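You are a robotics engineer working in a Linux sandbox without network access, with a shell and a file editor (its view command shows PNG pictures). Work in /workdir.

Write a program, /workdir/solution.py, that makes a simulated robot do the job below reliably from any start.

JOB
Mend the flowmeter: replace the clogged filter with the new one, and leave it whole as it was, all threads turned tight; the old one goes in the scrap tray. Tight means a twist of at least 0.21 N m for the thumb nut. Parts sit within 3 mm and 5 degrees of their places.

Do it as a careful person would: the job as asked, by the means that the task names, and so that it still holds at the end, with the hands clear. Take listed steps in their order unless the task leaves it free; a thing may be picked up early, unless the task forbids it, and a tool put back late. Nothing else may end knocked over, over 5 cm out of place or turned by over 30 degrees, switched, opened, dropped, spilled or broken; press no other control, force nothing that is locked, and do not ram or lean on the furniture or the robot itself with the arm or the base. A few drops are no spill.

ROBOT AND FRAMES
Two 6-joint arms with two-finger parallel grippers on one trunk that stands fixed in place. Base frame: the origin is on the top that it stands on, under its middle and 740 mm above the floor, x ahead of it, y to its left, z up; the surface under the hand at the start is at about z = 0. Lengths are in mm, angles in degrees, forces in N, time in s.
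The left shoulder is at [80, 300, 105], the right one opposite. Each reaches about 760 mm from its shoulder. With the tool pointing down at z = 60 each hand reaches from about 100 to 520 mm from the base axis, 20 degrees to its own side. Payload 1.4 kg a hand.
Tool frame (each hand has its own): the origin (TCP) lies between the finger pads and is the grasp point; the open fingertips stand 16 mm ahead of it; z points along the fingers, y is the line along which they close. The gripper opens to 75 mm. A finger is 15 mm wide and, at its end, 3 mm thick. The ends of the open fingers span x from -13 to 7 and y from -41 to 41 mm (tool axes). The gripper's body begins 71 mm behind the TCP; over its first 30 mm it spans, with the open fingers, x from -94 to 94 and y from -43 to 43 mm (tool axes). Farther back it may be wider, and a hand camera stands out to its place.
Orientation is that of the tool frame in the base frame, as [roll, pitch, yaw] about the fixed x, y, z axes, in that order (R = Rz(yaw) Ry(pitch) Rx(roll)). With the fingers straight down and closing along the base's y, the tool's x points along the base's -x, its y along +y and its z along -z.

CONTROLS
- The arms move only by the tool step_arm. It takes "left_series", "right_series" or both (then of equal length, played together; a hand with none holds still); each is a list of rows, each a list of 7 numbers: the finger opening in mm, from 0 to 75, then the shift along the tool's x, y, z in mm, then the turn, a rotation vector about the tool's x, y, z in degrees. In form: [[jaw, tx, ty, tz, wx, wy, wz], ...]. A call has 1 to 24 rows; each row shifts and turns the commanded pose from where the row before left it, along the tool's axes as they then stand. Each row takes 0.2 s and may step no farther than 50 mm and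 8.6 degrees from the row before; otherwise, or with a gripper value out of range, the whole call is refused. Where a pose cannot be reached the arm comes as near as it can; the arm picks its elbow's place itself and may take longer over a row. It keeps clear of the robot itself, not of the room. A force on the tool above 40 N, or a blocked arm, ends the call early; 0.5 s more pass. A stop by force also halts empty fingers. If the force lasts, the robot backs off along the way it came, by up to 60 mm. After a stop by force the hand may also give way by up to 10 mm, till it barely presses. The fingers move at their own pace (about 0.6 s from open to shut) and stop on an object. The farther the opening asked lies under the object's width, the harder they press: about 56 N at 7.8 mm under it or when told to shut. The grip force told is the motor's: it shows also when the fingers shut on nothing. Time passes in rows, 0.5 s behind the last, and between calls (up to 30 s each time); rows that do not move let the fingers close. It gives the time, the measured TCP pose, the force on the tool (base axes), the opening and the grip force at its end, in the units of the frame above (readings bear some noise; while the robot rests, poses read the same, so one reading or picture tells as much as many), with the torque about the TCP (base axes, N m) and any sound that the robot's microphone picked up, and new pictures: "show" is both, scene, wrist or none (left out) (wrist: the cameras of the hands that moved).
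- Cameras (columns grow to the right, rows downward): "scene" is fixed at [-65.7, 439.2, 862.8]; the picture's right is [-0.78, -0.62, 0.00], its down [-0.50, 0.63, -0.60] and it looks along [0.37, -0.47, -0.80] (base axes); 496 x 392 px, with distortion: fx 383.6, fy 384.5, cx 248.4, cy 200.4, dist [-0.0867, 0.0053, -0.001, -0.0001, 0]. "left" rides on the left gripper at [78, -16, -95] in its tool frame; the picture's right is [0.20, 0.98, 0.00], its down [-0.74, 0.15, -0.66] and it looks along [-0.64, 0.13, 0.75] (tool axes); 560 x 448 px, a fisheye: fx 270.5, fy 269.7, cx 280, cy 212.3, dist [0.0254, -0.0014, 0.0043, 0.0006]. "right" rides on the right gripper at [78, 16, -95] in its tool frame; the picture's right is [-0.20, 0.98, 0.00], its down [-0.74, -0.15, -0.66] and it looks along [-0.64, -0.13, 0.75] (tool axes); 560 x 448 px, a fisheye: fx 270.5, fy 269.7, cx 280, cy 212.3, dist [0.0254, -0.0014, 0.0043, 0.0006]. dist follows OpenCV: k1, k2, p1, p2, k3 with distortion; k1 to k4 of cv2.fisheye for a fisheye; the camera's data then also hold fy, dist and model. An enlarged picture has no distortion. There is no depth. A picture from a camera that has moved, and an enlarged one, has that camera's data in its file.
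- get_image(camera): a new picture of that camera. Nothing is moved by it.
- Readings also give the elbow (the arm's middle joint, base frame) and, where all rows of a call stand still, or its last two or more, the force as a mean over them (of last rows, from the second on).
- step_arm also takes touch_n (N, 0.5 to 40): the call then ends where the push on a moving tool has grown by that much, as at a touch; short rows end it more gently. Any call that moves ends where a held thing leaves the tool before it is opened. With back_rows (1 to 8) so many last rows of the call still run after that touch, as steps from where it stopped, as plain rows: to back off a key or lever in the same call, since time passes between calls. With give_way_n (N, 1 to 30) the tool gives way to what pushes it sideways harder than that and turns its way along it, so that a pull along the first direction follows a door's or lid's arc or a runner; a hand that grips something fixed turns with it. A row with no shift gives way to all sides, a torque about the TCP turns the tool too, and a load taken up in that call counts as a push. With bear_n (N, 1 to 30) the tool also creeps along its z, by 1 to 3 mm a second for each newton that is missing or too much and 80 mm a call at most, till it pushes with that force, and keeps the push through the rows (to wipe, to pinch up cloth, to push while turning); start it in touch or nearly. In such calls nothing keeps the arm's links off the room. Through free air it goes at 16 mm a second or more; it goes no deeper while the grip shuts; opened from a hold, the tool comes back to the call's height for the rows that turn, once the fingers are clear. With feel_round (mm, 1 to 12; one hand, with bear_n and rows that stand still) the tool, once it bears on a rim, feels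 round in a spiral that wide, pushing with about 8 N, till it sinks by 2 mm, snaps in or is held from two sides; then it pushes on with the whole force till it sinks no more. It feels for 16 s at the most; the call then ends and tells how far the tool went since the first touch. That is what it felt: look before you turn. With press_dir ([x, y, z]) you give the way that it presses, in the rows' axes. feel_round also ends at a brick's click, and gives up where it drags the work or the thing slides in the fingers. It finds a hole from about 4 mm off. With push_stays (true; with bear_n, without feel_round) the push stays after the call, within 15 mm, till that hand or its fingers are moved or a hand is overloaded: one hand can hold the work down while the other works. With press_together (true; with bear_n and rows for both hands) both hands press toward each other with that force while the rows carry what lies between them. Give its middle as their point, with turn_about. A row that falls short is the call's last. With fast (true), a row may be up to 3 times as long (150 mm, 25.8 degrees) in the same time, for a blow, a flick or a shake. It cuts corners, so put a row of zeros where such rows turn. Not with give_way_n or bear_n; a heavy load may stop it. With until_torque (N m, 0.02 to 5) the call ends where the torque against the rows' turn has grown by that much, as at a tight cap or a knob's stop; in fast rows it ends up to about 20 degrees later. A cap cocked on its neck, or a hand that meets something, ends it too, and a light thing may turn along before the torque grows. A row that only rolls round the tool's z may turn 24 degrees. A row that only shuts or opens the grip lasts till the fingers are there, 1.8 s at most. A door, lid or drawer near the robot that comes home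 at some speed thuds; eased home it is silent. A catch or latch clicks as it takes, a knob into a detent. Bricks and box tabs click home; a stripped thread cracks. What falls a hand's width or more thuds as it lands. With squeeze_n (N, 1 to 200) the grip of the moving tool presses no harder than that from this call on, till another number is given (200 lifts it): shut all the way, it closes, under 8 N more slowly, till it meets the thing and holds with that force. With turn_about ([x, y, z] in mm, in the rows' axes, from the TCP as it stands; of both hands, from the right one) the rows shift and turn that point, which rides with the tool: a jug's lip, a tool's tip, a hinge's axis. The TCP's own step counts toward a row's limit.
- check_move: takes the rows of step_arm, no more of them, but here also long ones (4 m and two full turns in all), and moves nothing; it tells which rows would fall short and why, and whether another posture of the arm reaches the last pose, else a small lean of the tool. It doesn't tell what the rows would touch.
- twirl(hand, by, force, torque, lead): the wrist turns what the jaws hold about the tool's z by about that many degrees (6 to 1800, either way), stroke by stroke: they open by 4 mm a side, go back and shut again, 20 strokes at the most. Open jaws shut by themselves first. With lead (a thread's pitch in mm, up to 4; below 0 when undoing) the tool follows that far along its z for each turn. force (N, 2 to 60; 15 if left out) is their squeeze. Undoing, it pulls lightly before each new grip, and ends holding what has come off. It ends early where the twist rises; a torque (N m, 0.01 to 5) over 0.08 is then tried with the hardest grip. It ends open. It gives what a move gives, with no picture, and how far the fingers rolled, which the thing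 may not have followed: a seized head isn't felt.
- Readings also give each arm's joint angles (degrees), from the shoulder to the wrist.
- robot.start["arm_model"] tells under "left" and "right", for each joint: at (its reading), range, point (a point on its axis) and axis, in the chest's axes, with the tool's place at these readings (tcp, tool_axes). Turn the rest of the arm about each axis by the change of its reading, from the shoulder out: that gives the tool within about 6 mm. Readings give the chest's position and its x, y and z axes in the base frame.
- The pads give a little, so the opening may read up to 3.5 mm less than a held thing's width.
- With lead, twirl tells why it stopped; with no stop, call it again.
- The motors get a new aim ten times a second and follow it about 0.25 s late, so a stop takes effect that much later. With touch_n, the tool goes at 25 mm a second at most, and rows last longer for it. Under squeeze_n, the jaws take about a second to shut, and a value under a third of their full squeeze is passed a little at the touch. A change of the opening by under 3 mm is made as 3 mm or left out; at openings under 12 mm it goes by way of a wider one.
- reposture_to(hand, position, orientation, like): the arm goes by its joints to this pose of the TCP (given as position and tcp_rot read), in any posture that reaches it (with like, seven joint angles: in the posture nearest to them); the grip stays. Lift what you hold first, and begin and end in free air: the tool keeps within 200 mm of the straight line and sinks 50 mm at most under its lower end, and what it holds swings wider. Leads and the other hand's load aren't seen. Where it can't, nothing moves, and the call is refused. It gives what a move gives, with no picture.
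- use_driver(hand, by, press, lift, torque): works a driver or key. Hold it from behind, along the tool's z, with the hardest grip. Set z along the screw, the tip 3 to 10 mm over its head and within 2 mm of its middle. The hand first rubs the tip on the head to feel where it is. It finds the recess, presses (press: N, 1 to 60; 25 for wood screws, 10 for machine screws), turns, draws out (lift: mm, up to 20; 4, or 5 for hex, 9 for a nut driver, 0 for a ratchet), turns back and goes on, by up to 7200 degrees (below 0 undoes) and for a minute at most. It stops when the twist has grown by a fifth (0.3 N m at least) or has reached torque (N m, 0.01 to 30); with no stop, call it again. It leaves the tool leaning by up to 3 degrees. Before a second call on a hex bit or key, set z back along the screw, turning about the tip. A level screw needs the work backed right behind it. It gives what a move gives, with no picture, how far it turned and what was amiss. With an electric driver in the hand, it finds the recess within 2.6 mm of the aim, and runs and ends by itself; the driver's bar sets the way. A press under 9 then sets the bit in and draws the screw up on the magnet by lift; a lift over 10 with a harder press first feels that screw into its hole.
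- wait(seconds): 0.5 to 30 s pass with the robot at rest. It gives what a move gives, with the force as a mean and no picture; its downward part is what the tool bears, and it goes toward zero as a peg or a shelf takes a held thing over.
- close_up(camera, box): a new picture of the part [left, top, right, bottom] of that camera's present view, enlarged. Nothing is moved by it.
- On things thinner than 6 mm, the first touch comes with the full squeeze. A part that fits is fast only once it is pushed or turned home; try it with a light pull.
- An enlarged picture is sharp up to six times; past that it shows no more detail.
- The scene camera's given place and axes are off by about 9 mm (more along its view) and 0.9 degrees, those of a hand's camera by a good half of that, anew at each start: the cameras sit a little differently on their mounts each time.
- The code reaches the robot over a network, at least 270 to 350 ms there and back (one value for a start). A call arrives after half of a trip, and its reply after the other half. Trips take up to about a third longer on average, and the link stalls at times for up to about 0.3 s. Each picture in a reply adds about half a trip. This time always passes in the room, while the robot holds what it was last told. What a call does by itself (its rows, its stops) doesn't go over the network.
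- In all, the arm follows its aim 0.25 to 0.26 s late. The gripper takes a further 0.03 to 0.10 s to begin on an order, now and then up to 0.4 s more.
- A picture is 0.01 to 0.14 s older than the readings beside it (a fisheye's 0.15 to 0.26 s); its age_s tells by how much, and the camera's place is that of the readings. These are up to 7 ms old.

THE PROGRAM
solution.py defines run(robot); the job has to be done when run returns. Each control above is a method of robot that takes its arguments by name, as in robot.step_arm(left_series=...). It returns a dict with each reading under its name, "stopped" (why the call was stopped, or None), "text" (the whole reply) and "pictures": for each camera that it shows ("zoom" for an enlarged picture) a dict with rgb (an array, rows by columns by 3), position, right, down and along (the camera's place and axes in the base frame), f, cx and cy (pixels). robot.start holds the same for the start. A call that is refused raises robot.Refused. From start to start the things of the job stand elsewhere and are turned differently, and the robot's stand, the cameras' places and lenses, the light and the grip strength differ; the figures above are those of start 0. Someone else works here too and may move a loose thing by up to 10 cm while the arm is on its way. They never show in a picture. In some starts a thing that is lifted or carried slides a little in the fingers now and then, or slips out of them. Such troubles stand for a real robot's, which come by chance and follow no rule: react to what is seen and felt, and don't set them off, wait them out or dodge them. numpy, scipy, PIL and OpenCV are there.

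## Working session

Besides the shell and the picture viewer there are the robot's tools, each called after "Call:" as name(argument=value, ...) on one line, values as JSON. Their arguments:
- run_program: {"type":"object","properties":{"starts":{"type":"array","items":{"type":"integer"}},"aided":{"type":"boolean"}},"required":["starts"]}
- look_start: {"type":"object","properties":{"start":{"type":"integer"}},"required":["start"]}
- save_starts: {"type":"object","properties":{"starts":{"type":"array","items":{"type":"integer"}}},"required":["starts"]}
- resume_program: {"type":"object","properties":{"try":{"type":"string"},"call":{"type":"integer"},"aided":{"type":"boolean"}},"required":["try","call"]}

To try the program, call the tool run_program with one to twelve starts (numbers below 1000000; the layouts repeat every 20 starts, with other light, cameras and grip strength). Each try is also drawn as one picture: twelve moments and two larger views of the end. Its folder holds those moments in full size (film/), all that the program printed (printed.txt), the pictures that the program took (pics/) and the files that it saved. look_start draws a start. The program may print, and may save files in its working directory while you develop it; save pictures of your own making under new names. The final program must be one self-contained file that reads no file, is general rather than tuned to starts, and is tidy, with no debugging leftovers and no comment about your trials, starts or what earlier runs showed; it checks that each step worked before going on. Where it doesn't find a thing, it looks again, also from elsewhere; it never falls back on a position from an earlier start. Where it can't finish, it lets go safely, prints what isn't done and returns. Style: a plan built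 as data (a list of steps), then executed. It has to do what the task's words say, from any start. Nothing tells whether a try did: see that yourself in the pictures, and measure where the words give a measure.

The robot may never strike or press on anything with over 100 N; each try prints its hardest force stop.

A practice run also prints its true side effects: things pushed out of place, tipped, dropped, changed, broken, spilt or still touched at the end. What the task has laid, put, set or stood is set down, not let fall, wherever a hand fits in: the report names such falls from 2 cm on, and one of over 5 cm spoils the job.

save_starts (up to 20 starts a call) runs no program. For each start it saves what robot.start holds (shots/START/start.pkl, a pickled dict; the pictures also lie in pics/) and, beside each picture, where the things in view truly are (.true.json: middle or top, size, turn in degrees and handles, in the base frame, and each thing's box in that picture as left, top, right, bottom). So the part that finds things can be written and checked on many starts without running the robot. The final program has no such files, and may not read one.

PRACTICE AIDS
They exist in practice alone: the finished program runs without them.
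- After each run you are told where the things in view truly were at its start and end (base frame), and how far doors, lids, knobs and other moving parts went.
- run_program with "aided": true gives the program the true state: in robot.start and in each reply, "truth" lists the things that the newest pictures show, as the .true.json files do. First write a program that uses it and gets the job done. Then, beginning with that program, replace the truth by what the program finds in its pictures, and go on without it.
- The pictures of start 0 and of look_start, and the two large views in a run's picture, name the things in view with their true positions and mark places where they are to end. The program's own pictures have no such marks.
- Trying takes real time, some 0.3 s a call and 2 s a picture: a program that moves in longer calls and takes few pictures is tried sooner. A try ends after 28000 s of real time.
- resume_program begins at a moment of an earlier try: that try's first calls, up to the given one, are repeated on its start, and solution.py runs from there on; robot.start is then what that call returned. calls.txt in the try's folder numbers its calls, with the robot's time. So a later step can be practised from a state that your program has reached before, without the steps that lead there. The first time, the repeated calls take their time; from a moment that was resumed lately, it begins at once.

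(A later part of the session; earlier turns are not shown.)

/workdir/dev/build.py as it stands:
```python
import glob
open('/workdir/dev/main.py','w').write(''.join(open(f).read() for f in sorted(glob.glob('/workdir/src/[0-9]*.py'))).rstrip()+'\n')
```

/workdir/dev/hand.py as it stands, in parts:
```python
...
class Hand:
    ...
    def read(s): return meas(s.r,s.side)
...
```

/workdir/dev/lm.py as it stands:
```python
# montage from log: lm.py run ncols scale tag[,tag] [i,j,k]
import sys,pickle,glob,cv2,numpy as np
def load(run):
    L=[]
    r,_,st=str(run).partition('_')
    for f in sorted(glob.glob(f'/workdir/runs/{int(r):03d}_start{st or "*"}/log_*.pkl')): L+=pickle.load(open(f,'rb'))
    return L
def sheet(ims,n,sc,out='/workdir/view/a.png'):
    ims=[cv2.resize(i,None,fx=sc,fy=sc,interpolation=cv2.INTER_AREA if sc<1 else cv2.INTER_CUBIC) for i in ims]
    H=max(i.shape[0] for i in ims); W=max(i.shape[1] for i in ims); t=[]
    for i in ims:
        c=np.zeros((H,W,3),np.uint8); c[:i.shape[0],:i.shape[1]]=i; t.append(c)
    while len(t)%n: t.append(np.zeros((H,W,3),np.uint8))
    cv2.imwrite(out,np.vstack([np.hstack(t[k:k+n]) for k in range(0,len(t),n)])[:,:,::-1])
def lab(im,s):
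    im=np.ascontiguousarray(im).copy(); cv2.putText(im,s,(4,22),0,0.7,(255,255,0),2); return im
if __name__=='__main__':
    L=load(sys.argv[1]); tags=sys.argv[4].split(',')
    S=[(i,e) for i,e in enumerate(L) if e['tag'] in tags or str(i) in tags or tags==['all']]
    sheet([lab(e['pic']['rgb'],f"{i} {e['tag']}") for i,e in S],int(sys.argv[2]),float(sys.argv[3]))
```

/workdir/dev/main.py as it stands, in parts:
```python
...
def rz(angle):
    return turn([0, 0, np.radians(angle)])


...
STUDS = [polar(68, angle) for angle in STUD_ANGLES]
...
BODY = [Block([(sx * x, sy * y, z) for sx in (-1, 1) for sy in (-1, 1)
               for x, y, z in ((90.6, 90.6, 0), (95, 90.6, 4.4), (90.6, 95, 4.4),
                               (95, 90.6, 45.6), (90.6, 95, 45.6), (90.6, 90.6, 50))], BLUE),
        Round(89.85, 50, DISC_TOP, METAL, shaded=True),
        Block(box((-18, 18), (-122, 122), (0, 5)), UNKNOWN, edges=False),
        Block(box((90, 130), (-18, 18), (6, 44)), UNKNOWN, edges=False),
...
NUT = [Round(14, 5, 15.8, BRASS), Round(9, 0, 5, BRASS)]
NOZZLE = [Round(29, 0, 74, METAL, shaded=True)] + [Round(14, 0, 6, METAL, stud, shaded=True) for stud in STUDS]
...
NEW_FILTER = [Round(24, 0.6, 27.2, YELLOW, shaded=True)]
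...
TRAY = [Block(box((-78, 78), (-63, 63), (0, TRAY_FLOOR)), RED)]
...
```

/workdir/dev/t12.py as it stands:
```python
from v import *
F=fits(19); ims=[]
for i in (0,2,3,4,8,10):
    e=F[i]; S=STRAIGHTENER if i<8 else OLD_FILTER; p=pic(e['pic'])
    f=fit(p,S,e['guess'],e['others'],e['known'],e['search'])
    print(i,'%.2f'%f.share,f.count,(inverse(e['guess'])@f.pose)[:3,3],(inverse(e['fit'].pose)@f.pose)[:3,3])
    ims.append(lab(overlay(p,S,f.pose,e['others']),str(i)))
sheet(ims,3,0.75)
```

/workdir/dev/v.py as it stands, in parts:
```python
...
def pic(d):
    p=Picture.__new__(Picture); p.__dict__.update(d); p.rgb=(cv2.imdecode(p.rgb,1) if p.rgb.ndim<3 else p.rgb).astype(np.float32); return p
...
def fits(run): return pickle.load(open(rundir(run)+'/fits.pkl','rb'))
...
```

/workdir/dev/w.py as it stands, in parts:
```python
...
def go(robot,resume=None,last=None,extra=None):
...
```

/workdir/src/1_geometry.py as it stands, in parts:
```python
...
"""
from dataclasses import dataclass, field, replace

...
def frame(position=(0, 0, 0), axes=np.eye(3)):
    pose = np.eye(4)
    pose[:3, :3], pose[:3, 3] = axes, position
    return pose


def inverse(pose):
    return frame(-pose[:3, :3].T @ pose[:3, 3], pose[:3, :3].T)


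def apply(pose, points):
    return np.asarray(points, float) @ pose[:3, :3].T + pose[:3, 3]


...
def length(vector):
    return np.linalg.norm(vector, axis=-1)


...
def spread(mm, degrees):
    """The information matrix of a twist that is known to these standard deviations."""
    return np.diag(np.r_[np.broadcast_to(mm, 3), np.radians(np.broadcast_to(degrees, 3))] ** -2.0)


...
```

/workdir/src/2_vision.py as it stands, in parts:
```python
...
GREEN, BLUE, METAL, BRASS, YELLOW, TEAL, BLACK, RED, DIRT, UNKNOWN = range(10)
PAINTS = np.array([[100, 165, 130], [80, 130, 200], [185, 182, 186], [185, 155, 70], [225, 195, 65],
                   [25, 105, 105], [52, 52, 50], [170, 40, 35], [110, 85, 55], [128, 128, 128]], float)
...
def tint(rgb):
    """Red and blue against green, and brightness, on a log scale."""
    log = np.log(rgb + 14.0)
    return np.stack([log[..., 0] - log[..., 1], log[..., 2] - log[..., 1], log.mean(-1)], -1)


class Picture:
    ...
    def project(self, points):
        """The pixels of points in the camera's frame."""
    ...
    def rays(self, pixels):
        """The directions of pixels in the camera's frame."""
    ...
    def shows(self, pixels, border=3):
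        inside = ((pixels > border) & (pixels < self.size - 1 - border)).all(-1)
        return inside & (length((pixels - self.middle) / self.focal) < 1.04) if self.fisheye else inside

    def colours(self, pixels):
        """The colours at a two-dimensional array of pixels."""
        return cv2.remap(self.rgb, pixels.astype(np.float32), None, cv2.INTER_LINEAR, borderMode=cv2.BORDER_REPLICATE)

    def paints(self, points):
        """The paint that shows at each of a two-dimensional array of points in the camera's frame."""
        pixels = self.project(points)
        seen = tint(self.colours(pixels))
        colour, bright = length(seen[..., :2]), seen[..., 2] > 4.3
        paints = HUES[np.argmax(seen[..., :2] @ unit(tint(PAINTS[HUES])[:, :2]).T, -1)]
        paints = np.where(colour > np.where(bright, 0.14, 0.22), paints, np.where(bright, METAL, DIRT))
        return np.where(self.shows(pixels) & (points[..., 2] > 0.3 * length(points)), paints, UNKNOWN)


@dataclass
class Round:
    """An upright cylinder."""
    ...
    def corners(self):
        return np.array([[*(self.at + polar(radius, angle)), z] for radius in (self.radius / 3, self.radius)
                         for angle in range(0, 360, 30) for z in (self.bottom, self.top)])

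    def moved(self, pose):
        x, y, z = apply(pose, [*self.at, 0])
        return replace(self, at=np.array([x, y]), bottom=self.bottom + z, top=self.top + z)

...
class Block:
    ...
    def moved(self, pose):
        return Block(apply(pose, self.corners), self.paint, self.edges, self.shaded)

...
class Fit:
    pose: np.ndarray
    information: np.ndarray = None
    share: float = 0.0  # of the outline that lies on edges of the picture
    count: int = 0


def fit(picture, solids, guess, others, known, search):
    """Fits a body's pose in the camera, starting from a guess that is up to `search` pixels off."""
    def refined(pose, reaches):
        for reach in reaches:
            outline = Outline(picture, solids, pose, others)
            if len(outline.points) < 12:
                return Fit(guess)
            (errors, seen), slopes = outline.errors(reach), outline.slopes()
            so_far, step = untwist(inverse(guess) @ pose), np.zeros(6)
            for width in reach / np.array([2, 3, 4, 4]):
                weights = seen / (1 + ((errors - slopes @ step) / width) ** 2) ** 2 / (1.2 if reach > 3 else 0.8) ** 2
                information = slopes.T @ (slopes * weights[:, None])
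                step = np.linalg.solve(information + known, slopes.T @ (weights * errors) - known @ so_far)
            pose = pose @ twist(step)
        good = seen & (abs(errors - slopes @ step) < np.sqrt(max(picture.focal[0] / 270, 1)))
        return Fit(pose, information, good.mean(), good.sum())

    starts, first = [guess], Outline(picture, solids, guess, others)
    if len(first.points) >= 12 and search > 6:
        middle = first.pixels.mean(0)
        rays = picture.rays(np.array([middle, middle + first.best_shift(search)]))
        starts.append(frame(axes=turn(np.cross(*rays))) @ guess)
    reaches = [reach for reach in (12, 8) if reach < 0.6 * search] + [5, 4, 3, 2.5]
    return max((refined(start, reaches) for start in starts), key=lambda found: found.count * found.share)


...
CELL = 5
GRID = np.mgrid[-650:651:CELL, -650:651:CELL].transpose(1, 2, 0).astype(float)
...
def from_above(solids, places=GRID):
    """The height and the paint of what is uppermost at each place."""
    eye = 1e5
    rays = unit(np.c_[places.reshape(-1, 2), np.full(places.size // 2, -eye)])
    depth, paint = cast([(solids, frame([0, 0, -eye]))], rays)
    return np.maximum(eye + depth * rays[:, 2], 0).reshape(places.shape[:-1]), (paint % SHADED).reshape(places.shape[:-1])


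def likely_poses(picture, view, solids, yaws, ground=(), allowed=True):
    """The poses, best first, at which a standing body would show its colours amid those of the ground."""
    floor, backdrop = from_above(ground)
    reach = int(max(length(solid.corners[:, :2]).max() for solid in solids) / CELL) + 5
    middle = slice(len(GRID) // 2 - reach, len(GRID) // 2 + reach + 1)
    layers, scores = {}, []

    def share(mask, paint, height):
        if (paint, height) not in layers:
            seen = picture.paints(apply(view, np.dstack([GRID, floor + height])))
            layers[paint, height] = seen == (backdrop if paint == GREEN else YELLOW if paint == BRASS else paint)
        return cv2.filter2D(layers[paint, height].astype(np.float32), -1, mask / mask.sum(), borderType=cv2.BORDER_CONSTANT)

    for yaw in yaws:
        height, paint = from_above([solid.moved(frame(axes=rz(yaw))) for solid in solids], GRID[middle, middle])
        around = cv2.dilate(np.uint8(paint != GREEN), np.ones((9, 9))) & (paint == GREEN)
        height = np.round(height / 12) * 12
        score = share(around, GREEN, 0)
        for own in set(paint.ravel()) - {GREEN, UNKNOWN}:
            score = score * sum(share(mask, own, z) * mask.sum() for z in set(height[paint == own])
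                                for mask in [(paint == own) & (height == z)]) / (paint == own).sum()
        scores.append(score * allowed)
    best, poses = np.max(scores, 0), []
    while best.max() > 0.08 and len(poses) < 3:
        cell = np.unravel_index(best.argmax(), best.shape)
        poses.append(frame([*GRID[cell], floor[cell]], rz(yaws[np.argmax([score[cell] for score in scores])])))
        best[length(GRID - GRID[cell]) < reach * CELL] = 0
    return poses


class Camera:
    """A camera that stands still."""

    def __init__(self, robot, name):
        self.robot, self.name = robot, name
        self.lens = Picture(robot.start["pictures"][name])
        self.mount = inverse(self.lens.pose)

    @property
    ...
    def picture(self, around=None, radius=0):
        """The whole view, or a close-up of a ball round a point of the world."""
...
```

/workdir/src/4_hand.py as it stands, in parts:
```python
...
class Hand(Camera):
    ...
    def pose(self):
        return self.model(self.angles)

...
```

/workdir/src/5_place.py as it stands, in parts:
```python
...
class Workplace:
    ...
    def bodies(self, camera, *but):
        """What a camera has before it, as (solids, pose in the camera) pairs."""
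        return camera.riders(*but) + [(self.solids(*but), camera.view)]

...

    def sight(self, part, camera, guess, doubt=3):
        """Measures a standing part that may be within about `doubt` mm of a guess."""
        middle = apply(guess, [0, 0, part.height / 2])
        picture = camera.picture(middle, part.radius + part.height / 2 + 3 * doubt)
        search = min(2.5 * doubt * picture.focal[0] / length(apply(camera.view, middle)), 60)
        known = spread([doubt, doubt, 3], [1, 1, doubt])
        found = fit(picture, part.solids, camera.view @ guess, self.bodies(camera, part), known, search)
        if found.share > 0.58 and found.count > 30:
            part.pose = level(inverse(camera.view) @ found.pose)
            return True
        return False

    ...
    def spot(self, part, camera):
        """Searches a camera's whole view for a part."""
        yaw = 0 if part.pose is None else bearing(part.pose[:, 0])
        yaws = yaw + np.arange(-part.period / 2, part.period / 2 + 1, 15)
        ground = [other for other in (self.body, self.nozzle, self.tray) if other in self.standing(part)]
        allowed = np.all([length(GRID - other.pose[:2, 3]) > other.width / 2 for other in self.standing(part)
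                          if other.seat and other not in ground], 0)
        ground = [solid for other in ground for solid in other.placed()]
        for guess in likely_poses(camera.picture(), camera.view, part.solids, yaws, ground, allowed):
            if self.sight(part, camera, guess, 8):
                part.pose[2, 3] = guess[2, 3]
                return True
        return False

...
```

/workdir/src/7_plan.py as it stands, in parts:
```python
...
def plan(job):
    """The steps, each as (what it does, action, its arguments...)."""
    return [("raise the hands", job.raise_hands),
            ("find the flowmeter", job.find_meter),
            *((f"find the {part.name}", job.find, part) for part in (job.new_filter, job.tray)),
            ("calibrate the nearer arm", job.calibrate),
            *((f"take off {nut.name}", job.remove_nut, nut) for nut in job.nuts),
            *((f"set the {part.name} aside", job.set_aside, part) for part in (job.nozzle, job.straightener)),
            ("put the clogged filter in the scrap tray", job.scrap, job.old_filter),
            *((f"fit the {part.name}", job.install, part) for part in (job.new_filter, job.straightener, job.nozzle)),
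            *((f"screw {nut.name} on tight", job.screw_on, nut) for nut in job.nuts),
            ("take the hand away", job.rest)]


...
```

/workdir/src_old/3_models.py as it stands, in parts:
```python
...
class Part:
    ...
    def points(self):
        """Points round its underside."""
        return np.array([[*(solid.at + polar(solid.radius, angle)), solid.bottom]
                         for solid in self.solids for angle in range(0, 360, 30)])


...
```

```bash
cd /workdir; python3 - <<'EOF'
p='/workdir/src/2_vision.py'; s=open(p).read()
a=s.index('PAINTS = '); b=s.index('DARK = ')
s=s[:a]+'''PAINTS = np.array([[108, 160, 132], [80, 130, 200], [185, 182, 186], [185, 155, 70], [225, 195, 65],
                   [45, 115, 115], [52, 52, 50], [170, 62, 52], [100, 82, 60], [128, 128, 128]], float)
HUES = np.array([GREEN, BLUE, METAL, YELLOW, YELLOW, TEAL, DIRT, RED, DIRT, UNKNOWN])  # what each paint passes for
'''+s[b:]
a=s.index('        """The paint that shows'); b=s.index('@dataclass\nclass Round')
s=s[:a]+'''        """The hue that shows at each of a two-dimensional array of points in the camera's frame."""
        pixels = self.project(points)
        misfit = length((tint(self.colours(pixels))[..., None, :] - tint(PAINTS[:UNKNOWN])) * [1, 1, 0.15])
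        known = self.shows(pixels) & (points[..., 2] > 0.3 * length(points)) & (misfit.min(-1) < 0.45)
        return np.where(known, HUES[misfit.argmin(-1)], UNKNOWN)


'''+s[b:]
s=s.replace('def paints(self','def hues(self').replace('picture.paints(','picture.hues(')
s=s.replace("seen == (backdrop if paint == GREEN else YELLOW if paint == BRASS else paint)","seen == HUES[backdrop if paint == GREEN else paint]")
s=s.replace('''    count: int = 0

''','''    count: int = 0

    @property
    def merit(self):
        return self.share * self.count

''')
s=s.replace("key=lambda found: found.count * found.share)","key=lambda found: found.merit)")
open(p,'w').write(s)
p='/workdir/src/5_place.py'; s=open(p).read()
s=s.replace('.paints(','.hues(').replace("key=lambda found: found.count * found.share)","key=lambda found: found.merit)")
s=s.replace('''    def sight(self, part, camera, guess, doubt=3):
        """Measures a standing part that may be within about `doubt` mm of a guess."""
''','''    def sight(self, part, camera, guess, doubt=3, yaws=(0,)):
        """Measures a standing part that may be within about `doubt` mm of a guess, and turned by one of some yaws."""
''')
s=s.replace('''        known = spread([doubt, doubt, 3], [1, 1, doubt])
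        found = fit(picture, part.solids, camera.view @ guess, self.bodies(camera, part), known, search)
''','''        others, known = self.bodies(camera, part), spread([doubt, doubt, 3], [1, 1, doubt])
        found = max((fit(picture, part.solids, camera.view @ guess @ frame(axes=rz(yaw)), others, known, search)
                     for yaw in yaws), key=lambda found: found.merit)
''')
s=s.replace('''        yaws = yaw + np.arange(-part.period / 2, part.period / 2 + 1, 15)
''','''        yaws = np.arange(-part.period / 2, part.period / 2 + 1, 15)
''')
s=s.replace('''part.solids, yaws, ground, allowed):
            if self.sight(part, camera, guess, 8):
''','''part.solids, yaw + yaws, ground, allowed):
            if self.sight(part, camera, frame(guess[:3, 3], rz(yaw)), 10, yaws):
''')
open(p,'w').write(s)
p='/workdir/src/7_plan.py'; s=open(p).read()
s=s.replace('''            *((f"find the {part.name}", job.find, part) for part in (job.new_filter, job.tray)),
            ("calibrate the nearer arm", job.calibrate),
''','''            ("calibrate the nearer arm", job.calibrate),
            *((f"find the {part.name}", job.find, part) for part in (job.new_filter, job.tray)),
''')
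open(p,'w').write(s)
EOF
python3 dev/build.py; cd dev; cat > t16.py <<'EOF'
# refit logged fits with the current code; list the share changes
from v import *
import time
for run in sys.argv[1:]:
    o=[]
    for i,e in enumerate(fits(run)):
        if e['fit'].share>0.6:
            f=fit(pic(e['pic']),e['solids'],e['guess'],e['others'],e['known'],e['search'])
            o.append('%s%d %.2f>%.2f d%.1f'%(e['who'][:4],i,e['fit'].share,f.share,length(f.pose[:3,3]-e['fit'].pose[:3,3])))
    print(run,', '.join(o))
EOF
python3 t16.py 20_6 20_14 19; python3 t12.py
cat > t10.py <<'EOF'
from v import *
import json,time
WH=BODY+[s.moved(frame([0,0,56])) for s in NOZZLE]+[s.moved(frame([*a,62])) for a in STUDS for s in NUT]
for s in range(20):
    r=pickle.load(open(f'../shots/{s}/start.pkl','rb')); tr={t['name']:t for t in json.load(open(glob.glob(f'../shots/{s}/pics/*scene.true.json')[0]))['things']}
    p=Picture(r['pictures']['scene']); V=inverse(p.pose); m=np.array(tr['inlet nozzle']['centre'])-[17,0,93]
    out=[]; t0=time.time()
    for name,S,yaws,c in (('meter',WH,range(0,90,15),m),('scrap tray',TRAY,range(0,180,15),0),('new filter',NEW_FILTER,[0],0)):
        if name in tr: c=np.array(tr[name]['centre'])
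        elif name!='meter': c=np.zeros(3)
        P=likely_poses(p,V,S,yaws)
        out.append(name[-5:]+' '+', '.join('%3.0f'%length(T[:2,3]-c[:2]) for T in P))
    print(s,'%.1fs'%(time.time()-t0),' | '.join(out))
EOF
python3 t10.py
```

```text
20_6 <gen0 0.95>0.92 d0.3, <gen1 0.71>0.68 d0.2, <gen2 0.71>0.68 d0.1, <gen3 0.68>0.66 d0.0, sigh4 1.00>1.00 d0.2, sigh9 0.71>0.68 d1.4, cali10 0.99>0.99 d0.0, cali11 0.99>0.99 d0.0, cali12 0.99>0.99 d0.0, look13 0.93>0.95 d0.1, look14 0.93>0.95 d0.0, look15 0.93>0.93 d0.2, look16 0.93>0.90 d0.2, look17 0.90>0.90 d0.1
20_14 <gen0 0.95>0.93 d0.3, <gen1 0.69>0.67 d0.3, <gen2 0.67>0.67 d0.5, <gen3 0.68>0.67 d0.5, sigh18 0.95>0.92 d0.1, cali29 0.99>0.99 d0.0, cali30 0.99>0.99 d0.0, cali31 0.99>0.99 d0.0, look32 0.90>0.88 d0.1, look33 0.89>0.88 d0.1, look34 0.77>0.78 d0.2, look35 0.93>0.89 d0.1, look36 0.86>0.88 d0.2
19 look1 0.92>0.99 d0.0, chec3 0.63>0.94 d1.6, chec4 0.67>0.76 d2.1, look5 0.93>0.94 d0.0, look6 0.93>0.99 d0.1, look7 0.77>0.90 d0.0, sigh8 0.70>0.88 d0.9, look9 0.96>0.96 d0.0, sigh10 0.83>0.89 d0.0, chec11 0.66>0.86 d0.3, chec12 0.70>0.84 d0.3, look13 0.95>0.97 d0.0, look14 0.88>0.96 d0.1, look15 1.00>0.98 d0.1, look16 0.75>0.92 d0.1
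0 0.94 291 [-1.03  0.21 -0.26] [-0.8   0.36  1.25]
2 0.90 300 [-0.92  0.16 -0.52] [-0.19  0.18  2.65]
3 0.93 304 [-0.34  0.98 -0.33] [-0.76  0.53  1.67]
4 0.85 279 [-0.74  0.57  1.66] [-0.13  0.07  0.09]
8 0.94 200 [-0.34  0.34  0.37] [-1.06  0.4   1.25]
10 0.95 210 [-1.54  0.44  1.13] [-0.   -0.05  0.79]
0 0.8s meter  |  tray  20, 112, 132 | ilter 
1 0.8s meter  |  tray  75,  94,  58 | ilter 
2 0.8s meter  |  tray  55 | ilter  11
3 0.8s meter  |  tray  13, 127, 115 | ilter  16,  34
4 0.8s meter  |  tray  65 | ilter   7
5 0.8s meter  |  tray  75,  68,  77 | ilter  16,  34
6 0.8s meter  |  tray  13, 115 | ilter  19,  37
7 0.8s meter  20 |  tray  42,  89, 114 | ilter   8
8 0.8s meter  |  tray  97 | ilter  13,  37
9 0.8s meter  |  tray  59 | ilter  11,  50
10 0.7s meter  16 |  tray  55, 167 | ilter  16,  37,  62
11 0.8s meter  |  tray  80 | ilter   6,  40
12 0.8s meter  |  tray  47, 117 | ilter  15
13 0.8s meter  |  tray  37 | ilter  28,  18
14 0.7s meter  |  tray  15, 116, 131 | ilter  27,  37
15 0.7s meter  |  tray  30, 107, 137 | ilter  16
16 0.7s meter  |  tray  50 | ilter  16,  38
17 0.8s meter  |  tray  36, 115, 149 | ilter  11
18 0.7s meter  |  tray  80 | ilter  37,  83
19 0.8s meter  |  tray  25, 141, 110 | ilter   9,  46,  55
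```

```bash
cd /workdir/dev; cat > t17.py <<'EOF'
from v import *
ims=[]
for s in map(int,sys.argv[1:]):
    r=pickle.load(open(f'../shots/{s}/start.pkl','rb')); p=Picture(r['pictures']['scene'])
    px=np.mgrid[:p.size[1],:p.size[0]].transpose(1,2,0)[...,::-1].astype(float)
    h=p.hues(p.rays(px)); P=PAINTS.copy(); P[UNKNOWN]=[255,0,255]
    ims+= [p.rgb.astype(np.uint8),P[h].astype(np.uint8)]
    t=tint(p.rgb).reshape(-1,3); b=t[(t[:,1]>0.2)&(t[:,0]<-0.1)]; print(np.percentile(b,[10,50,90],axis=0).T)
sheet(ims,4,0.7)
EOF
python3 t17.py 0 8 11 18
```

```text
[[-0.32 -0.27 -0.23]
 [ 0.2   0.21  0.22]
 [ 4.92  5.13  5.26]]
[[-0.48 -0.33 -0.21]
 [ 0.22  0.28  0.32]
 [ 4.33  4.76  5.  ]]
[[-0.37 -0.27 -0.19]
 [ 0.21  0.23  0.35]
 [ 4.12  4.46  4.91]]
[[-0.45 -0.33 -0.22]
 [ 0.22  0.26  0.29]
 [ 4.43  4.91  5.1 ]]
```

View /workdir/view/a.png

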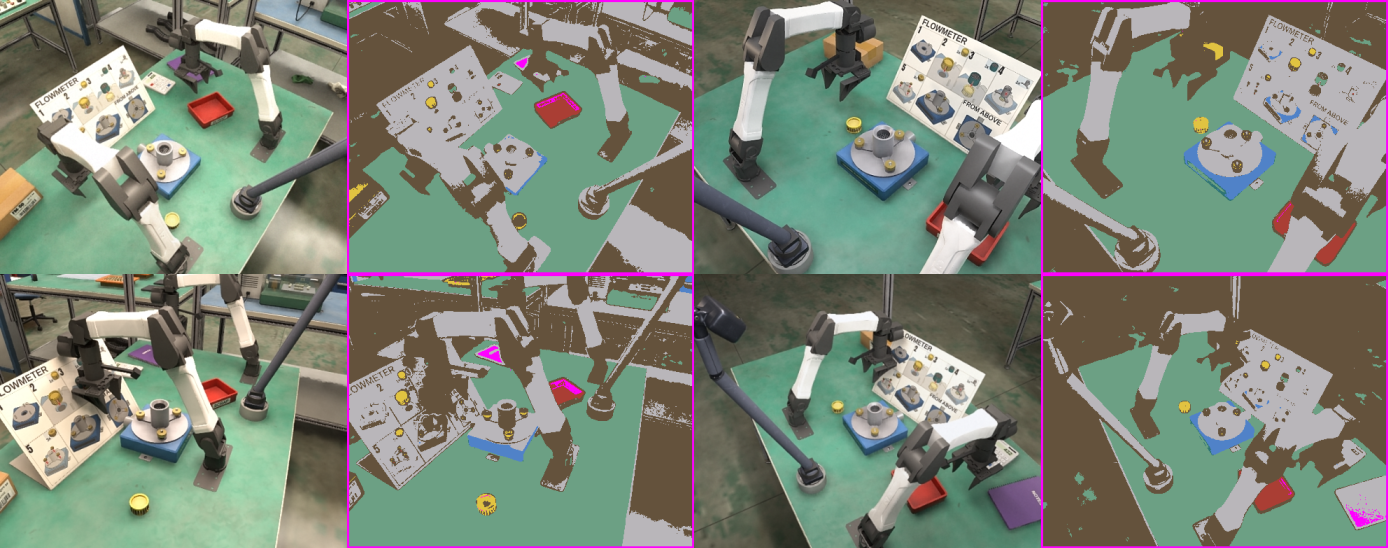

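```bash
cd /workdir; python3 - <<'EOF'
p='/workdir/src/2_vision.py'; s=open(p).read()
s=s.replace('[[108, 160, 132]','[[100, 165, 130]')
s=s.replace('''HUES = np.array([GREEN, BLUE, METAL, YELLOW, YELLOW, TEAL, DIRT, RED, DIRT, UNKNOWN])  # what each paint passes for
''','''HUES = np.array([GREEN, BLUE, METAL, YELLOW, YELLOW, TEAL, DIRT, RED, DIRT, UNKNOWN])  # what each paint passes for
''')
a=s.index('        misfit = length((tint'); b=s.index('@dataclass\nclass Round')
s=s[:a]+'''        red, blue, light = np.moveaxis(tint(self.colours(pixels)), -1, 0)
        hue, colour, bright = np.degrees(np.arctan2(blue, red)) % 360, np.hypot(red, blue), light > 4.3
        grey = colour < np.where(bright, 0.14, 0.22)
        rules = [(~self.shows(pixels) | (points[..., 2] < 0.3 * length(points)), UNKNOWN),
                 (grey & bright, METAL), (grey, DIRT), ((hue < 20) | (hue > 328), RED), (hue < 95, UNKNOWN),
                 (hue < 165, BLUE), ((hue < 192) & (colour > 0.5), TEAL), (hue < 250, GREEN),
                 ((hue < 296) & bright, YELLOW)]
        return np.select(*zip(*rules), DIRT)


'''+s[b:]
open(p,'w').write(s)
EOF
python3 dev/build.py; cd dev; python3 t10.py; python3 t17.py 0 8 11 18 >/dev/null
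```

```text
0 0.5s meter  25 |  tray  20, 109, 132 | ilter  29, 456, 304
1 0.5s meter  32 |  tray  75,  64,  80 | ilter 212
2 0.5s meter  10 |  tray  60 | ilter  11,  57, 140
3 0.5s meter   7 |  tray  74,  51, 110 | ilter  22,  28, 446
4 0.5s meter   7 |  tray  58 | ilter  18, 641, 595
5 0.5s meter   5 |  tray  75,  68,  77 | ilter  16, 594,  32
6 0.5s meter  |  tray  13, 115 | ilter  19, 553,  37
7 0.5s meter  20 |  tray  42,  91, 134 | ilter   7, 426, 549
8 0.5s meter  11 |  tray  97,  75 | ilter   8, 485, 541
9 0.5s meter  16 |  tray  59 | ilter  14, 384, 444
10 0.5s meter  16 |  tray  76,  55, 104 | ilter  22,  28, 304
11 0.5s meter  12 |  tray  90,  42 | ilter 943,   6, 504
12 0.5s meter  16 |  tray  48, 161, 122 | ilter   9, 408, 326
13 0.5s meter  10 |  tray  37 | ilter   9, 412, 447
14 0.5s meter  16 |  tray  45,  81, 115 | ilter  19, 627, 684
15 0.5s meter  18 |  tray  16, 129, 126 | ilter  16, 321, 533
16 0.5s meter  11 |  tray  50 | ilter  16, 603, 564
17 0.5s meter  10 |  tray  34, 118, 151 | ilter  12, 644, 194
18 0.5s meter  32 |  tray  80 | ilter  37, 624, 496
19 0.5s meter  18 |  tray  25, 140, 110 | ilter  29,  25, 140
```

View /workdir/view/a.png

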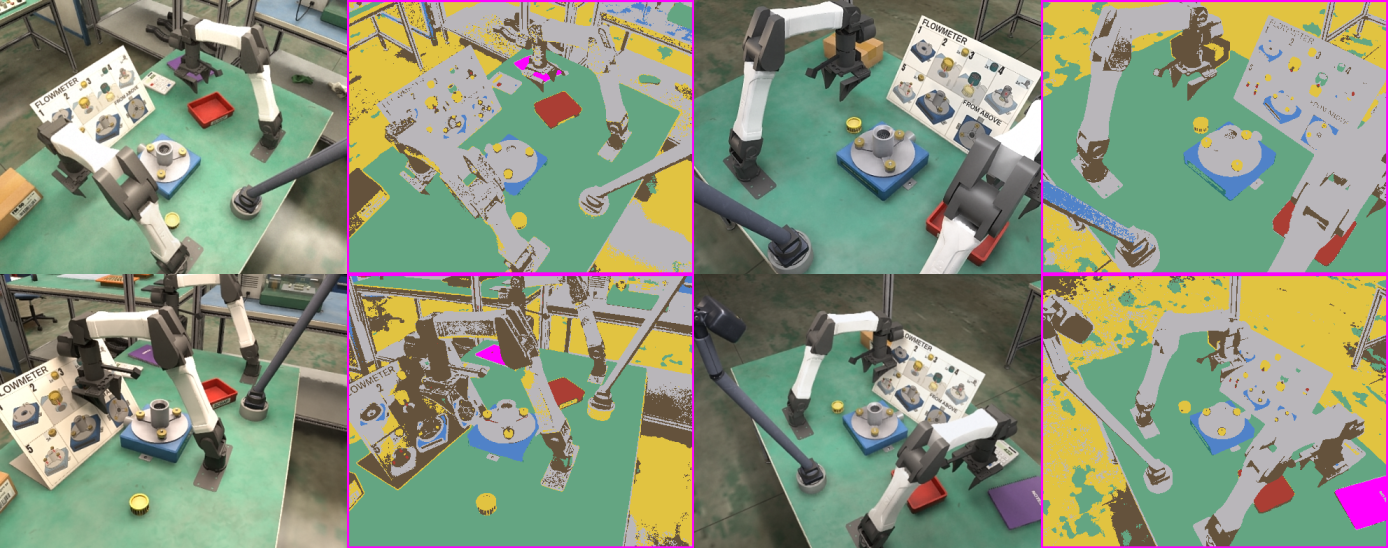

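```bash
cd /workdir; python3 - <<'EOF'
p='/workdir/src/2_vision.py'; s=open(p).read()
s=s.replace("((hue < 296) & bright, YELLOW)]","((hue < 296) & bright & (colour > 0.3), YELLOW)]")
a=s.index('def likely_poses'); b=s.index('class Camera')
s=s[:a]+'''def likely_poses(picture, view, solids, yaws, ground=(), allowed=True):
    """The poses, best first, at which a standing body would show its colours amid those of the ground."""
    @cache
    def hues(height):
        return picture.hues(apply(view, np.dstack([GRID, floor + height])))

    def count(mask, seen):
        return cv2.filter2D(np.float32(seen), -1, np.float32(mask), borderType=cv2.BORDER_CONSTANT)

    floor, backdrop = from_above(ground)
    reach = int(max(length(solid.corners[:, :2]).max() for solid in solids) / CELL) + 5
    middle, scores = slice(len(GRID) // 2 - reach, len(GRID) // 2 + reach + 1), []
    for yaw in yaws:
        height, paint = from_above([solid.moved(frame(axes=rz(yaw))) for solid in solids], GRID[middle, middle])
        height = np.round(height / 12) * 12
        around = cv2.dilate(np.uint8(paint != GREEN), np.ones((7, 7))) & (paint == GREEN)
        score = count(around, (hues(0) == HUES[backdrop]) | (hues(height.max()) == HUES[backdrop])) / around.sum()
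        for own in set(paint.ravel()) - {GREEN, UNKNOWN}:
            mask = paint == own
            score *= sum(count(mask & (height == z), hues(z) == HUES[own]) for z in set(height[mask])) / mask.sum()
        scores.append(score * allowed)
    best, poses = np.max(scores, 0), []
    while best.max() > max(0.08, np.max(scores) / 3) and len(poses) < 3:
        cell = np.unravel_index(best.argmax(), best.shape)
        poses.append(frame([*GRID[cell], floor[cell]], rz(yaws[np.argmax([score[cell] for score in scores])])))
        best[length(GRID - GRID[cell]) < reach * CELL] = 0
    return poses


'''+s[b:]
open(p,'w').write(s)
EOF
sed -i 's/^from dataclasses import dataclass, field, replace/from dataclasses import dataclass, field, replace\nfrom functools import cache/' src/1_geometry.py
python3 dev/build.py; cd dev; python3 t10.py
cat > ../solution.py <<'EOF'
import sys; sys.path.insert(0,'/workdir/dev')
from w import *
def run(robot): go(robot)
EOF
```

```text
0 0.6s meter  32 |  tray  22, 123 | ilter  29
1 0.5s meter  25 |  tray  37, 161 | ilter 215
2 0.5s meter  10 |  tray  60 | ilter  11
3 0.5s meter   7 |  tray  15, 140 | ilter  24,  22
4 0.5s meter   7 |  tray  58 | ilter   4,  50
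5 0.5s meter  11 |  tray  75,  64 | ilter  16,  32
6 0.6s meter  |  tray   6 | ilter  23,  33
7 0.5s meter  20 |  tray  22, 111 | ilter   8
8 0.5s meter  11 |  tray   9, 120 | ilter  13
9 0.5s meter  16 |  tray  66 | ilter  14
10 0.5s meter  16 |  tray  67 | ilter  28,  20,  70
11 0.5s meter  12 |  tray  70 | ilter   6
12 0.5s meter  15 |  tray  48 | ilter   9
13 0.5s meter  11 |  tray  37 | ilter  11,  47
14 0.5s meter  17 |  tray  25 | ilter  17,  43
15 0.5s meter  14 |  tray  16 | ilter  16
16 0.5s meter  11 |  tray  50 | ilter  12
17 0.5s meter  10 |  tray  34 | ilter  12
18 0.5s meter  32 |  tray  80 | ilter  31,  77
19 0.5s meter  18 |  tray  25, 140 | ilter  33,  20
```

Call:
run_program(starts=[18,5,7,1], aided=true)

```text
start 18: the program ran to its end; ended at 1620 s after 806 calls; force stops 0; side effects: none; picture: runs/021_start18/film.png
truly, at the start (base frame, mm): new filter middle [235.0, 279.0, 14.0], turned -5.0 degrees; flow straightener middle [310.0, 100.0, 91.0], turned -90.0 degrees; inlet nozzle middle [327.0, 100.0, 93.0], turned -90.0 degrees; thumb nut middle [378.0, 100.0, 70.0], turned -90.0 degrees; thumb nut middle [276.0, 159.0, 70.0], turned -90.0 degrees; thumb nut middle [276.0, 41.0, 70.0], turned -90.0 degrees; scrap top [305.0, -205.0, 4.0], turned -95.0 degrees; scrap tray middle [305.0, -205.0, 20.0], turned -95.0 degrees; leaflet middle [560.0, 126.0, 133.0], turned -76.0 degrees; notebook middle [590.0, -430.0, 7.0], turned -104.0 degrees; calculator middle [640.0, -240.0, 10.0], turned -84.0 degrees; carton middle [630.0, 570.0, 40.0], turned -85.0 degrees
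truly, at the end (base frame, mm): flow straightener middle [310.0, 100.0, 91.0], turned -89.0 degrees; inlet nozzle middle [326.0, 100.0, 93.0], turned -90.0 degrees; thumb nut middle [378.0, 100.0, 70.0], turned -148.0 degrees; thumb nut middle [276.0, 159.0, 70.0], turned 63.0 degrees; thumb nut middle [276.0, 41.0, 70.0], turned -151.0 degrees; clogged filter middle [309.0, -210.0, 18.0], turned -128.0 degrees; scrap top [305.0, -205.0, 4.0], turned -95.0 degrees; scrap tray middle [305.0, -205.0, 20.0], turned -95.0 degrees
Trouble: the left arm was stopped: stopped in row 6 (left hand): the held thing left the tool; the commanded pose is now the measured one
Trouble: the left arm was stopped: stopped in row 6 (left hand): the held thing left the tool; the commanded pose is now the measured one
Trouble: the left arm was stopped: stopped in row 7 (left hand): the held thing left the tool; the commanded pose is now the measured one
Trouble: the left arm was stopped: stopped in row 8 (left hand): the held thing left the tool; the commanded pose is now the measured one
Trouble: the left arm was stopped: stopped in row 8 (left hand): the held thing left the tool; the commanded pose is now the measured one
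done t=1620

start 5: the program ran to its end; ended at 1093 s after 556 calls; force stops 0; side effects: fm calculator tipped; fm notebook on the floor; fm calculator on the floor; fm calculator was pushed out of place; fm notebook was pushed out of place; picture: runs/021_start5/film.png
truly, at the start (base frame, mm): new filter middle [320.0, 380.0, 14.0], turned -163.0 degrees; flow straightener middle [260.0, 150.0, 91.0], turned -90.0 degrees; inlet nozzle middle [277.0, 150.0, 93.0], turned -90.0 degrees; thumb nut middle [328.0, 150.0, 70.0], turned -90.0 degrees; thumb nut middle [226.0, 209.0, 70.0], turned -90.0 degrees; thumb nut middle [226.0, 91.0, 70.0], turned -90.0 degrees; scrap top [168.0, -100.0, 4.0], turned -113.0 degrees; notebook middle [540.0, -380.0, 7.0], turned -104.0 degrees; leaflet middle [536.0, 126.0, 133.0], turned -92.0 degrees; calculator middle [590.0, -190.0, 10.0], turned -84.0 degrees; scrap tray middle [168.0, -100.0, 20.0], turned -113.0 degrees; carton middle [580.0, 620.0, 40.0], turned -85.0 degrees
truly, at the end (base frame, mm): flow straightener middle [260.0, 151.0, 91.0], turned -90.0 degrees; inlet nozzle middle [277.0, 151.0, 93.0], turned -90.0 degrees; thumb nut middle [328.0, 150.0, 70.0], turned 90.0 degrees; thumb nut middle [192.0, 150.0, 64.0], turned -88.0 degrees; thumb nut middle [294.0, 90.0, 64.0], turned -109.0 degrees; clogged filter middle [76.0, -90.0, 18.0], turned -151.0 degrees; scrap top [80.0, -92.0, 4.0], turned -121.0 degrees; leaflet middle [213.0, -394.0, 133.0], turned -84.0 degrees; scrap tray middle [80.0, -92.0, 20.0], turned -121.0 degrees; carton middle [580.0, 620.0, 40.0], turned -85.0 degrees
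Trouble: the left arm was stopped: stopped in row 8 (left hand): the held thing left the tool; the commanded pose is now the measured one
Trouble: the left arm was stopped: stopped in row 6 (left hand): the held thing left the tool; the commanded pose is now the measured one
Trouble: the left arm was stopped: stopped in row 8 (left hand): the held thing left the tool; the commanded pose is now the measured one
Trouble: the left arm was stopped: stopped in row 8 (left hand): the held thing left the tool; the commanded pose is now the measured one
NOT DONE screw thumb nut 1 on tight

start 7: the program ran to its end; ended at 944 s after 515 calls; force stops 0; side effects: none; picture: runs/021_start7/film.png
truly, at the start (base frame, mm): new filter middle [173.0, 243.0, 14.0], turned -163.0 degrees; flow straightener middle [360.0, 0.0, 91.0], turned -90.0 degrees; inlet nozzle middle [377.0, 0.0, 93.0], turned -90.0 degrees; thumb nut middle [428.0, 0.0, 70.0], turned -90.0 degrees; thumb nut middle [326.0, 59.0, 70.0], turned -90.0 degrees; thumb nut middle [326.0, -59.0, 70.0], turned -90.0 degrees; scrap top [322.0, -293.0, 4.0], turned -85.0 degrees; scrap tray middle [322.0, -293.0, 20.0], turned -85.0 degrees; leaflet middle [630.0, 101.0, 133.0], turned -72.0 degrees; calculator middle [690.0, -340.0, 10.0], turned -84.0 degrees; carton middle [680.0, 470.0, 40.0], turned -85.0 degrees; notebook middle [640.0, -530.0, 7.0], turned -104.0 degrees
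truly, at the end (base frame, mm): new filter middle [173.0, 243.0, 14.0], turned -163.0 degrees; flow straightener middle [185.0, 14.0, 17.0], turned -65.0 degrees; inlet nozzle middle [534.0, -230.0, 37.0], turned -126.0 degrees; thumb nut middle [395.0, 60.0, 64.0], turned -54.0 degrees; thumb nut middle [292.0, 2.0, 64.0], turned -61.0 degrees; thumb nut middle [395.0, -59.0, 64.0], turned -8.0 degrees; clogged filter middle [324.0, -290.0, 18.0], turned -135.0 degrees; scrap top [322.0, -293.0, 4.0], turned -85.0 degrees; scrap tray middle [322.0, -293.0, 20.0], turned -85.0 degrees
Trouble: the new filter is not to be seen
Trouble: the new filter is not to be seen
Trouble: the new filter is not to be seen
Trouble: the left arm was stopped: out of reach
Trouble: a pose is out of the left arm's reach
Trouble: a pose is out of the left arm's reach
Trouble: a pose is out of the left arm's reach
NOT DONE fit the new filter

start 1: the program ran to its end; ended at 1279 s after 784 calls; force stops 1, the hardest at 40 N; side effects: none; picture: runs/021_start1/film.png
truly, at the start (base frame, mm): new filter middle [253.0, 562.0, 14.0], turned -53.0 degrees; flow straightener middle [360.0, 250.0, 91.0], turned -90.0 degrees; inlet nozzle middle [377.0, 250.0, 93.0], turned -90.0 degrees; thumb nut middle [428.0, 250.0, 70.0], turned -90.0 degrees; thumb nut middle [326.0, 309.0, 70.0], turned -90.0 degrees; thumb nut middle [326.0, 191.0, 70.0], turned -90.0 degrees; scrap top [284.0, 5.0, 4.0], turned -59.0 degrees; leaflet middle [603.0, 262.0, 133.0], turned -92.0 degrees; notebook middle [640.0, -280.0, 7.0], turned -104.0 degrees; scrap tray middle [284.0, 5.0, 20.0], turned -59.0 degrees; calculator middle [690.0, -90.0, 10.0], turned -84.0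 degrees
truly, at the end (base frame, mm): new filter middle [360.0, 250.0, 64.0], turned -112.0 degrees; flow straightener middle [405.0, 516.0, 17.0], turned -34.0 degrees; inlet nozzle middle [418.0, 528.0, 37.0], turned -48.0 degrees; thumb nut middle [395.0, 309.0, 64.0], turned 129.0 degrees; thumb nut middle [293.0, 250.0, 64.0], turned 9.0 degrees; thumb nut middle [352.0, 194.0, 64.0], turned 23.0 degrees; clogged filter middle [287.0, 6.0, 18.0], turned -132.0 degrees; scrap top [284.0, 5.0, 4.0], turned -59.0 degrees
Trouble: the inlet nozzle does not go down to its place
Trouble: the left arm was stopped: stopped in row 1 (left hand): the force on the tool passed its limit at 40 N (the readings are from after the stop); the commanded pose is now the measured one
Trouble: the inlet nozzle does not go down to its place
Trouble: the inlet nozzle does not go down to its place
Trouble: the inlet nozzle does not go down to its place
NOT DONE fit the inlet nozzle
```

View /workdir/runs/021_start5/film.png

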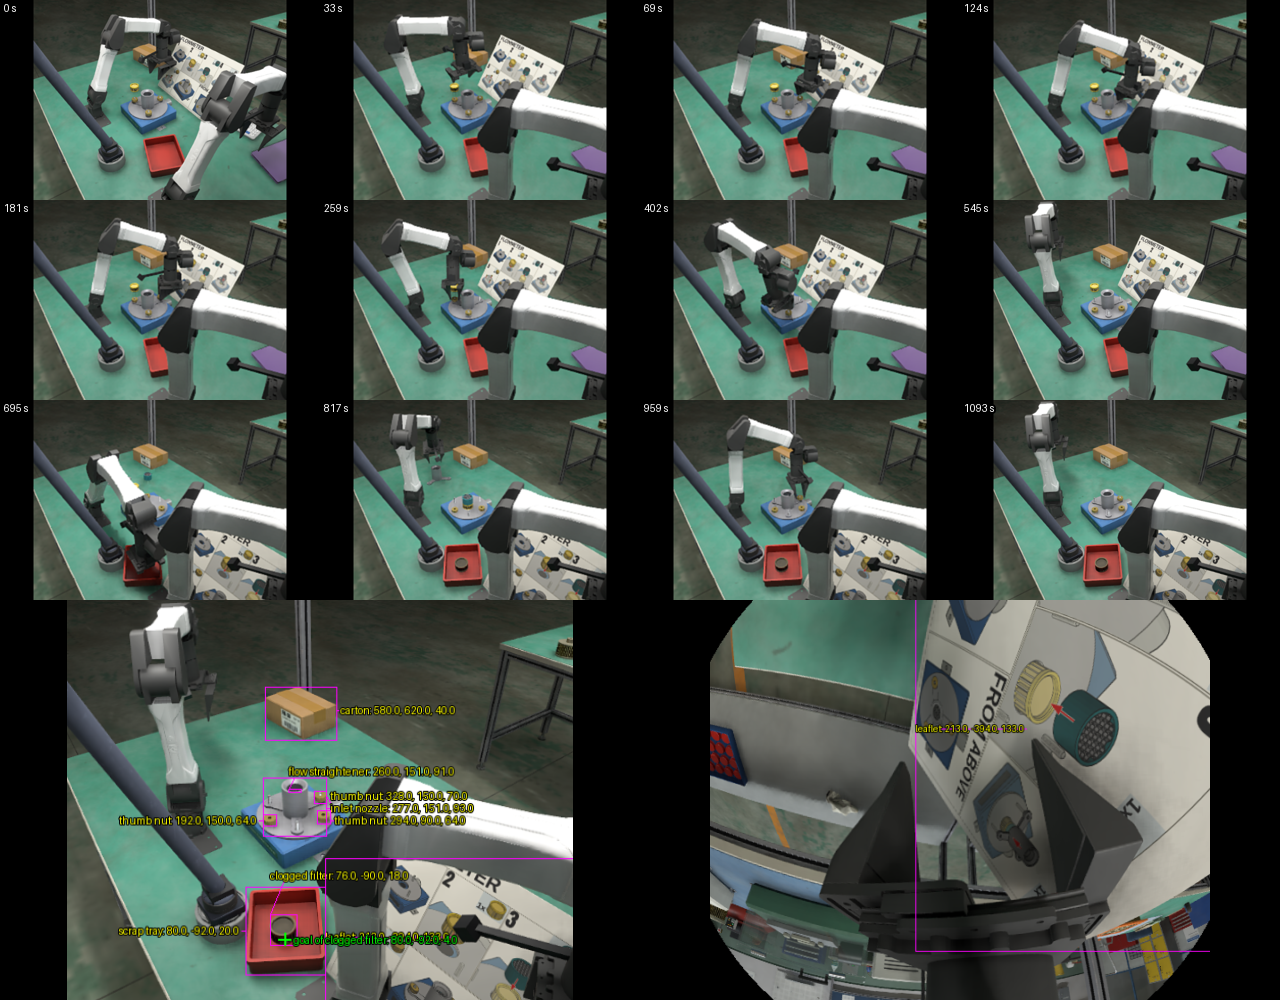

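```bash
cd /workdir; grep "MARK\|!!\|EXC\|best\|free_spot" runs/021_start5/trace.txt | cut -c1-200
```

```text
   0.0  == MARK (0, 'raise the hands') call 0 rt 0
  12.8  == MARK (1, 'find the flowmeter') call 6 rt 6
  14.1  == MARK (2, 'calibrate the nearer arm') call 9 rt 10
  36.5  == MARK (3, 'find the new filter') call 21 rt 25
  42.0  == MARK (4, 'find the scrap tray') call 24 rt 29
  56.0  == MARK (5, 'take off thumb nut 1') call 31 rt 48
  56.0   best left [-20]
  62.3   best left [ -5. -73.  72.]
 163.8   best left [-60]
 167.7   best left [  0.  -28.1  10. ]
 202.3  == MARK (6, 'take off thumb nut 2') call 95 rt 162
 202.3   best left [20]
 207.7   best left [  25.  -127.5  -47.5]
 347.4   best left [-100]
 350.8   best left [ 15.  -47.8  -2.6]
 384.4  == MARK (7, 'take off thumb nut 3') call 175 rt 310
 384.4   best left [40]
 389.7   best left [ -10.  -170.7  -40.7]
 501.3   best left [-120]
 503.1   best left [  0.  -65.4 -41. ]
 537.1  == MARK (8, 'set the inlet nozzle aside') call 241 rt 430
 544.8  free_spot [ 35. 395.   0.]
 544.8   best left [-40]
 551.2   best left [ 15.  -35.9  46. ]
 587.8  == MARK (9, 'set the flow straightener aside') call 273 rt 473
 590.8  free_spot [180. 285.   0.]
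 590.8   best left [80]
 596.6   best left [ 15.  -35.8  19.7]
 633.0  == MARK (10, 'put the clogged filter in the scrap tray') call 302 rt 513
 633.0   best left [-60]
 641.1   !! ["left joints allow a turn about the tool's z of: [50.0, -190.0]", 'the left forearm leant on something, up to 9 N', 'heard: thud, thud, thud']
 642.4   best left [-40]
 654.6   best left [-20]
 663.8   best left [  0.  -36.  -96.7]
 679.7   best left [-40]
 706.4   best left [-40]
 714.8   best left [-40]
 722.0  == MARK (11, 'fit the new filter') call 349 rt 596
 722.0   best left [40]
 735.4   best left [  0.   17.6 -35.9]
 769.0  == MARK (12, 'fit the flow straightener') call 379 rt 635
 769.0   best left [20]
 775.8   best left [ 15.   19.8 -35.9]
 809.3  == MARK (13, 'fit the inlet nozzle') call 407 rt 671
 809.3   best left [20]
 816.6   best left [ 15.   46.1 -36. ]
 858.8  == MARK (14, 'screw thumb nut 1 on tight') call 442 rt 718
 858.8   best left [-60]
 863.4   best left [-60]
 867.4   best left [  0.    9.5 -28.5]
 903.6   best left [ -5.   71.5 -73.5]
1001.0   !! step_arm stopped in row 8 (left hand): the held thing left the tool; the commanded pose is now the measured one ["left joints allow a turn about the tool's z of: [90.0, -150.0]", 'stopped 
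1001.0   EXC spin Failed('the left arm was stopped: stopped in row 8 (left hand): the held thing left the tool; the commanded pose is now the measured one')
1004.7   best left [-20]
1008.1   best left [ -5.   71.5 -73.5]
1025.0   !! step_arm stopped in row 6 (left hand): the held thing left the tool; the commanded pose is now the measured one ["left joints allow a turn about the tool's z of: [140.0, -100.0]", 'stopped
1025.0   EXC spin Failed('the left arm was stopped: stopped in row 6 (left hand): the held thing left the tool; the commanded pose is now the measured one')
1028.7   best left [-20]
1033.2   best left [ -5.   71.5 -73.5]
1055.6   !! step_arm stopped in row 8 (left hand): the held thing left the tool; the commanded pose is now the measured one ["left joints allow a turn about the tool's z of: [90.0, -150.0]", 'stopped 
1055.6   EXC spin Failed('the left arm was stopped: stopped in row 8 (left hand): the held thing left the tool; the commanded pose is now the measured one')
1059.4   best left [-20]
1063.1   best left [ -5.   71.5 -73.5]
1084.2   !! step_arm stopped in row 8 (left hand): the held thing left the tool; the commanded pose is now the measured one ["left joints allow a turn about the tool's z of: [80.0, -160.0]", 'stopped 
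1084.2   EXC spin Failed('the left arm was stopped: stopped in row 8 (left hand): the held thing left the tool; the commanded pose is now the measured one')
```

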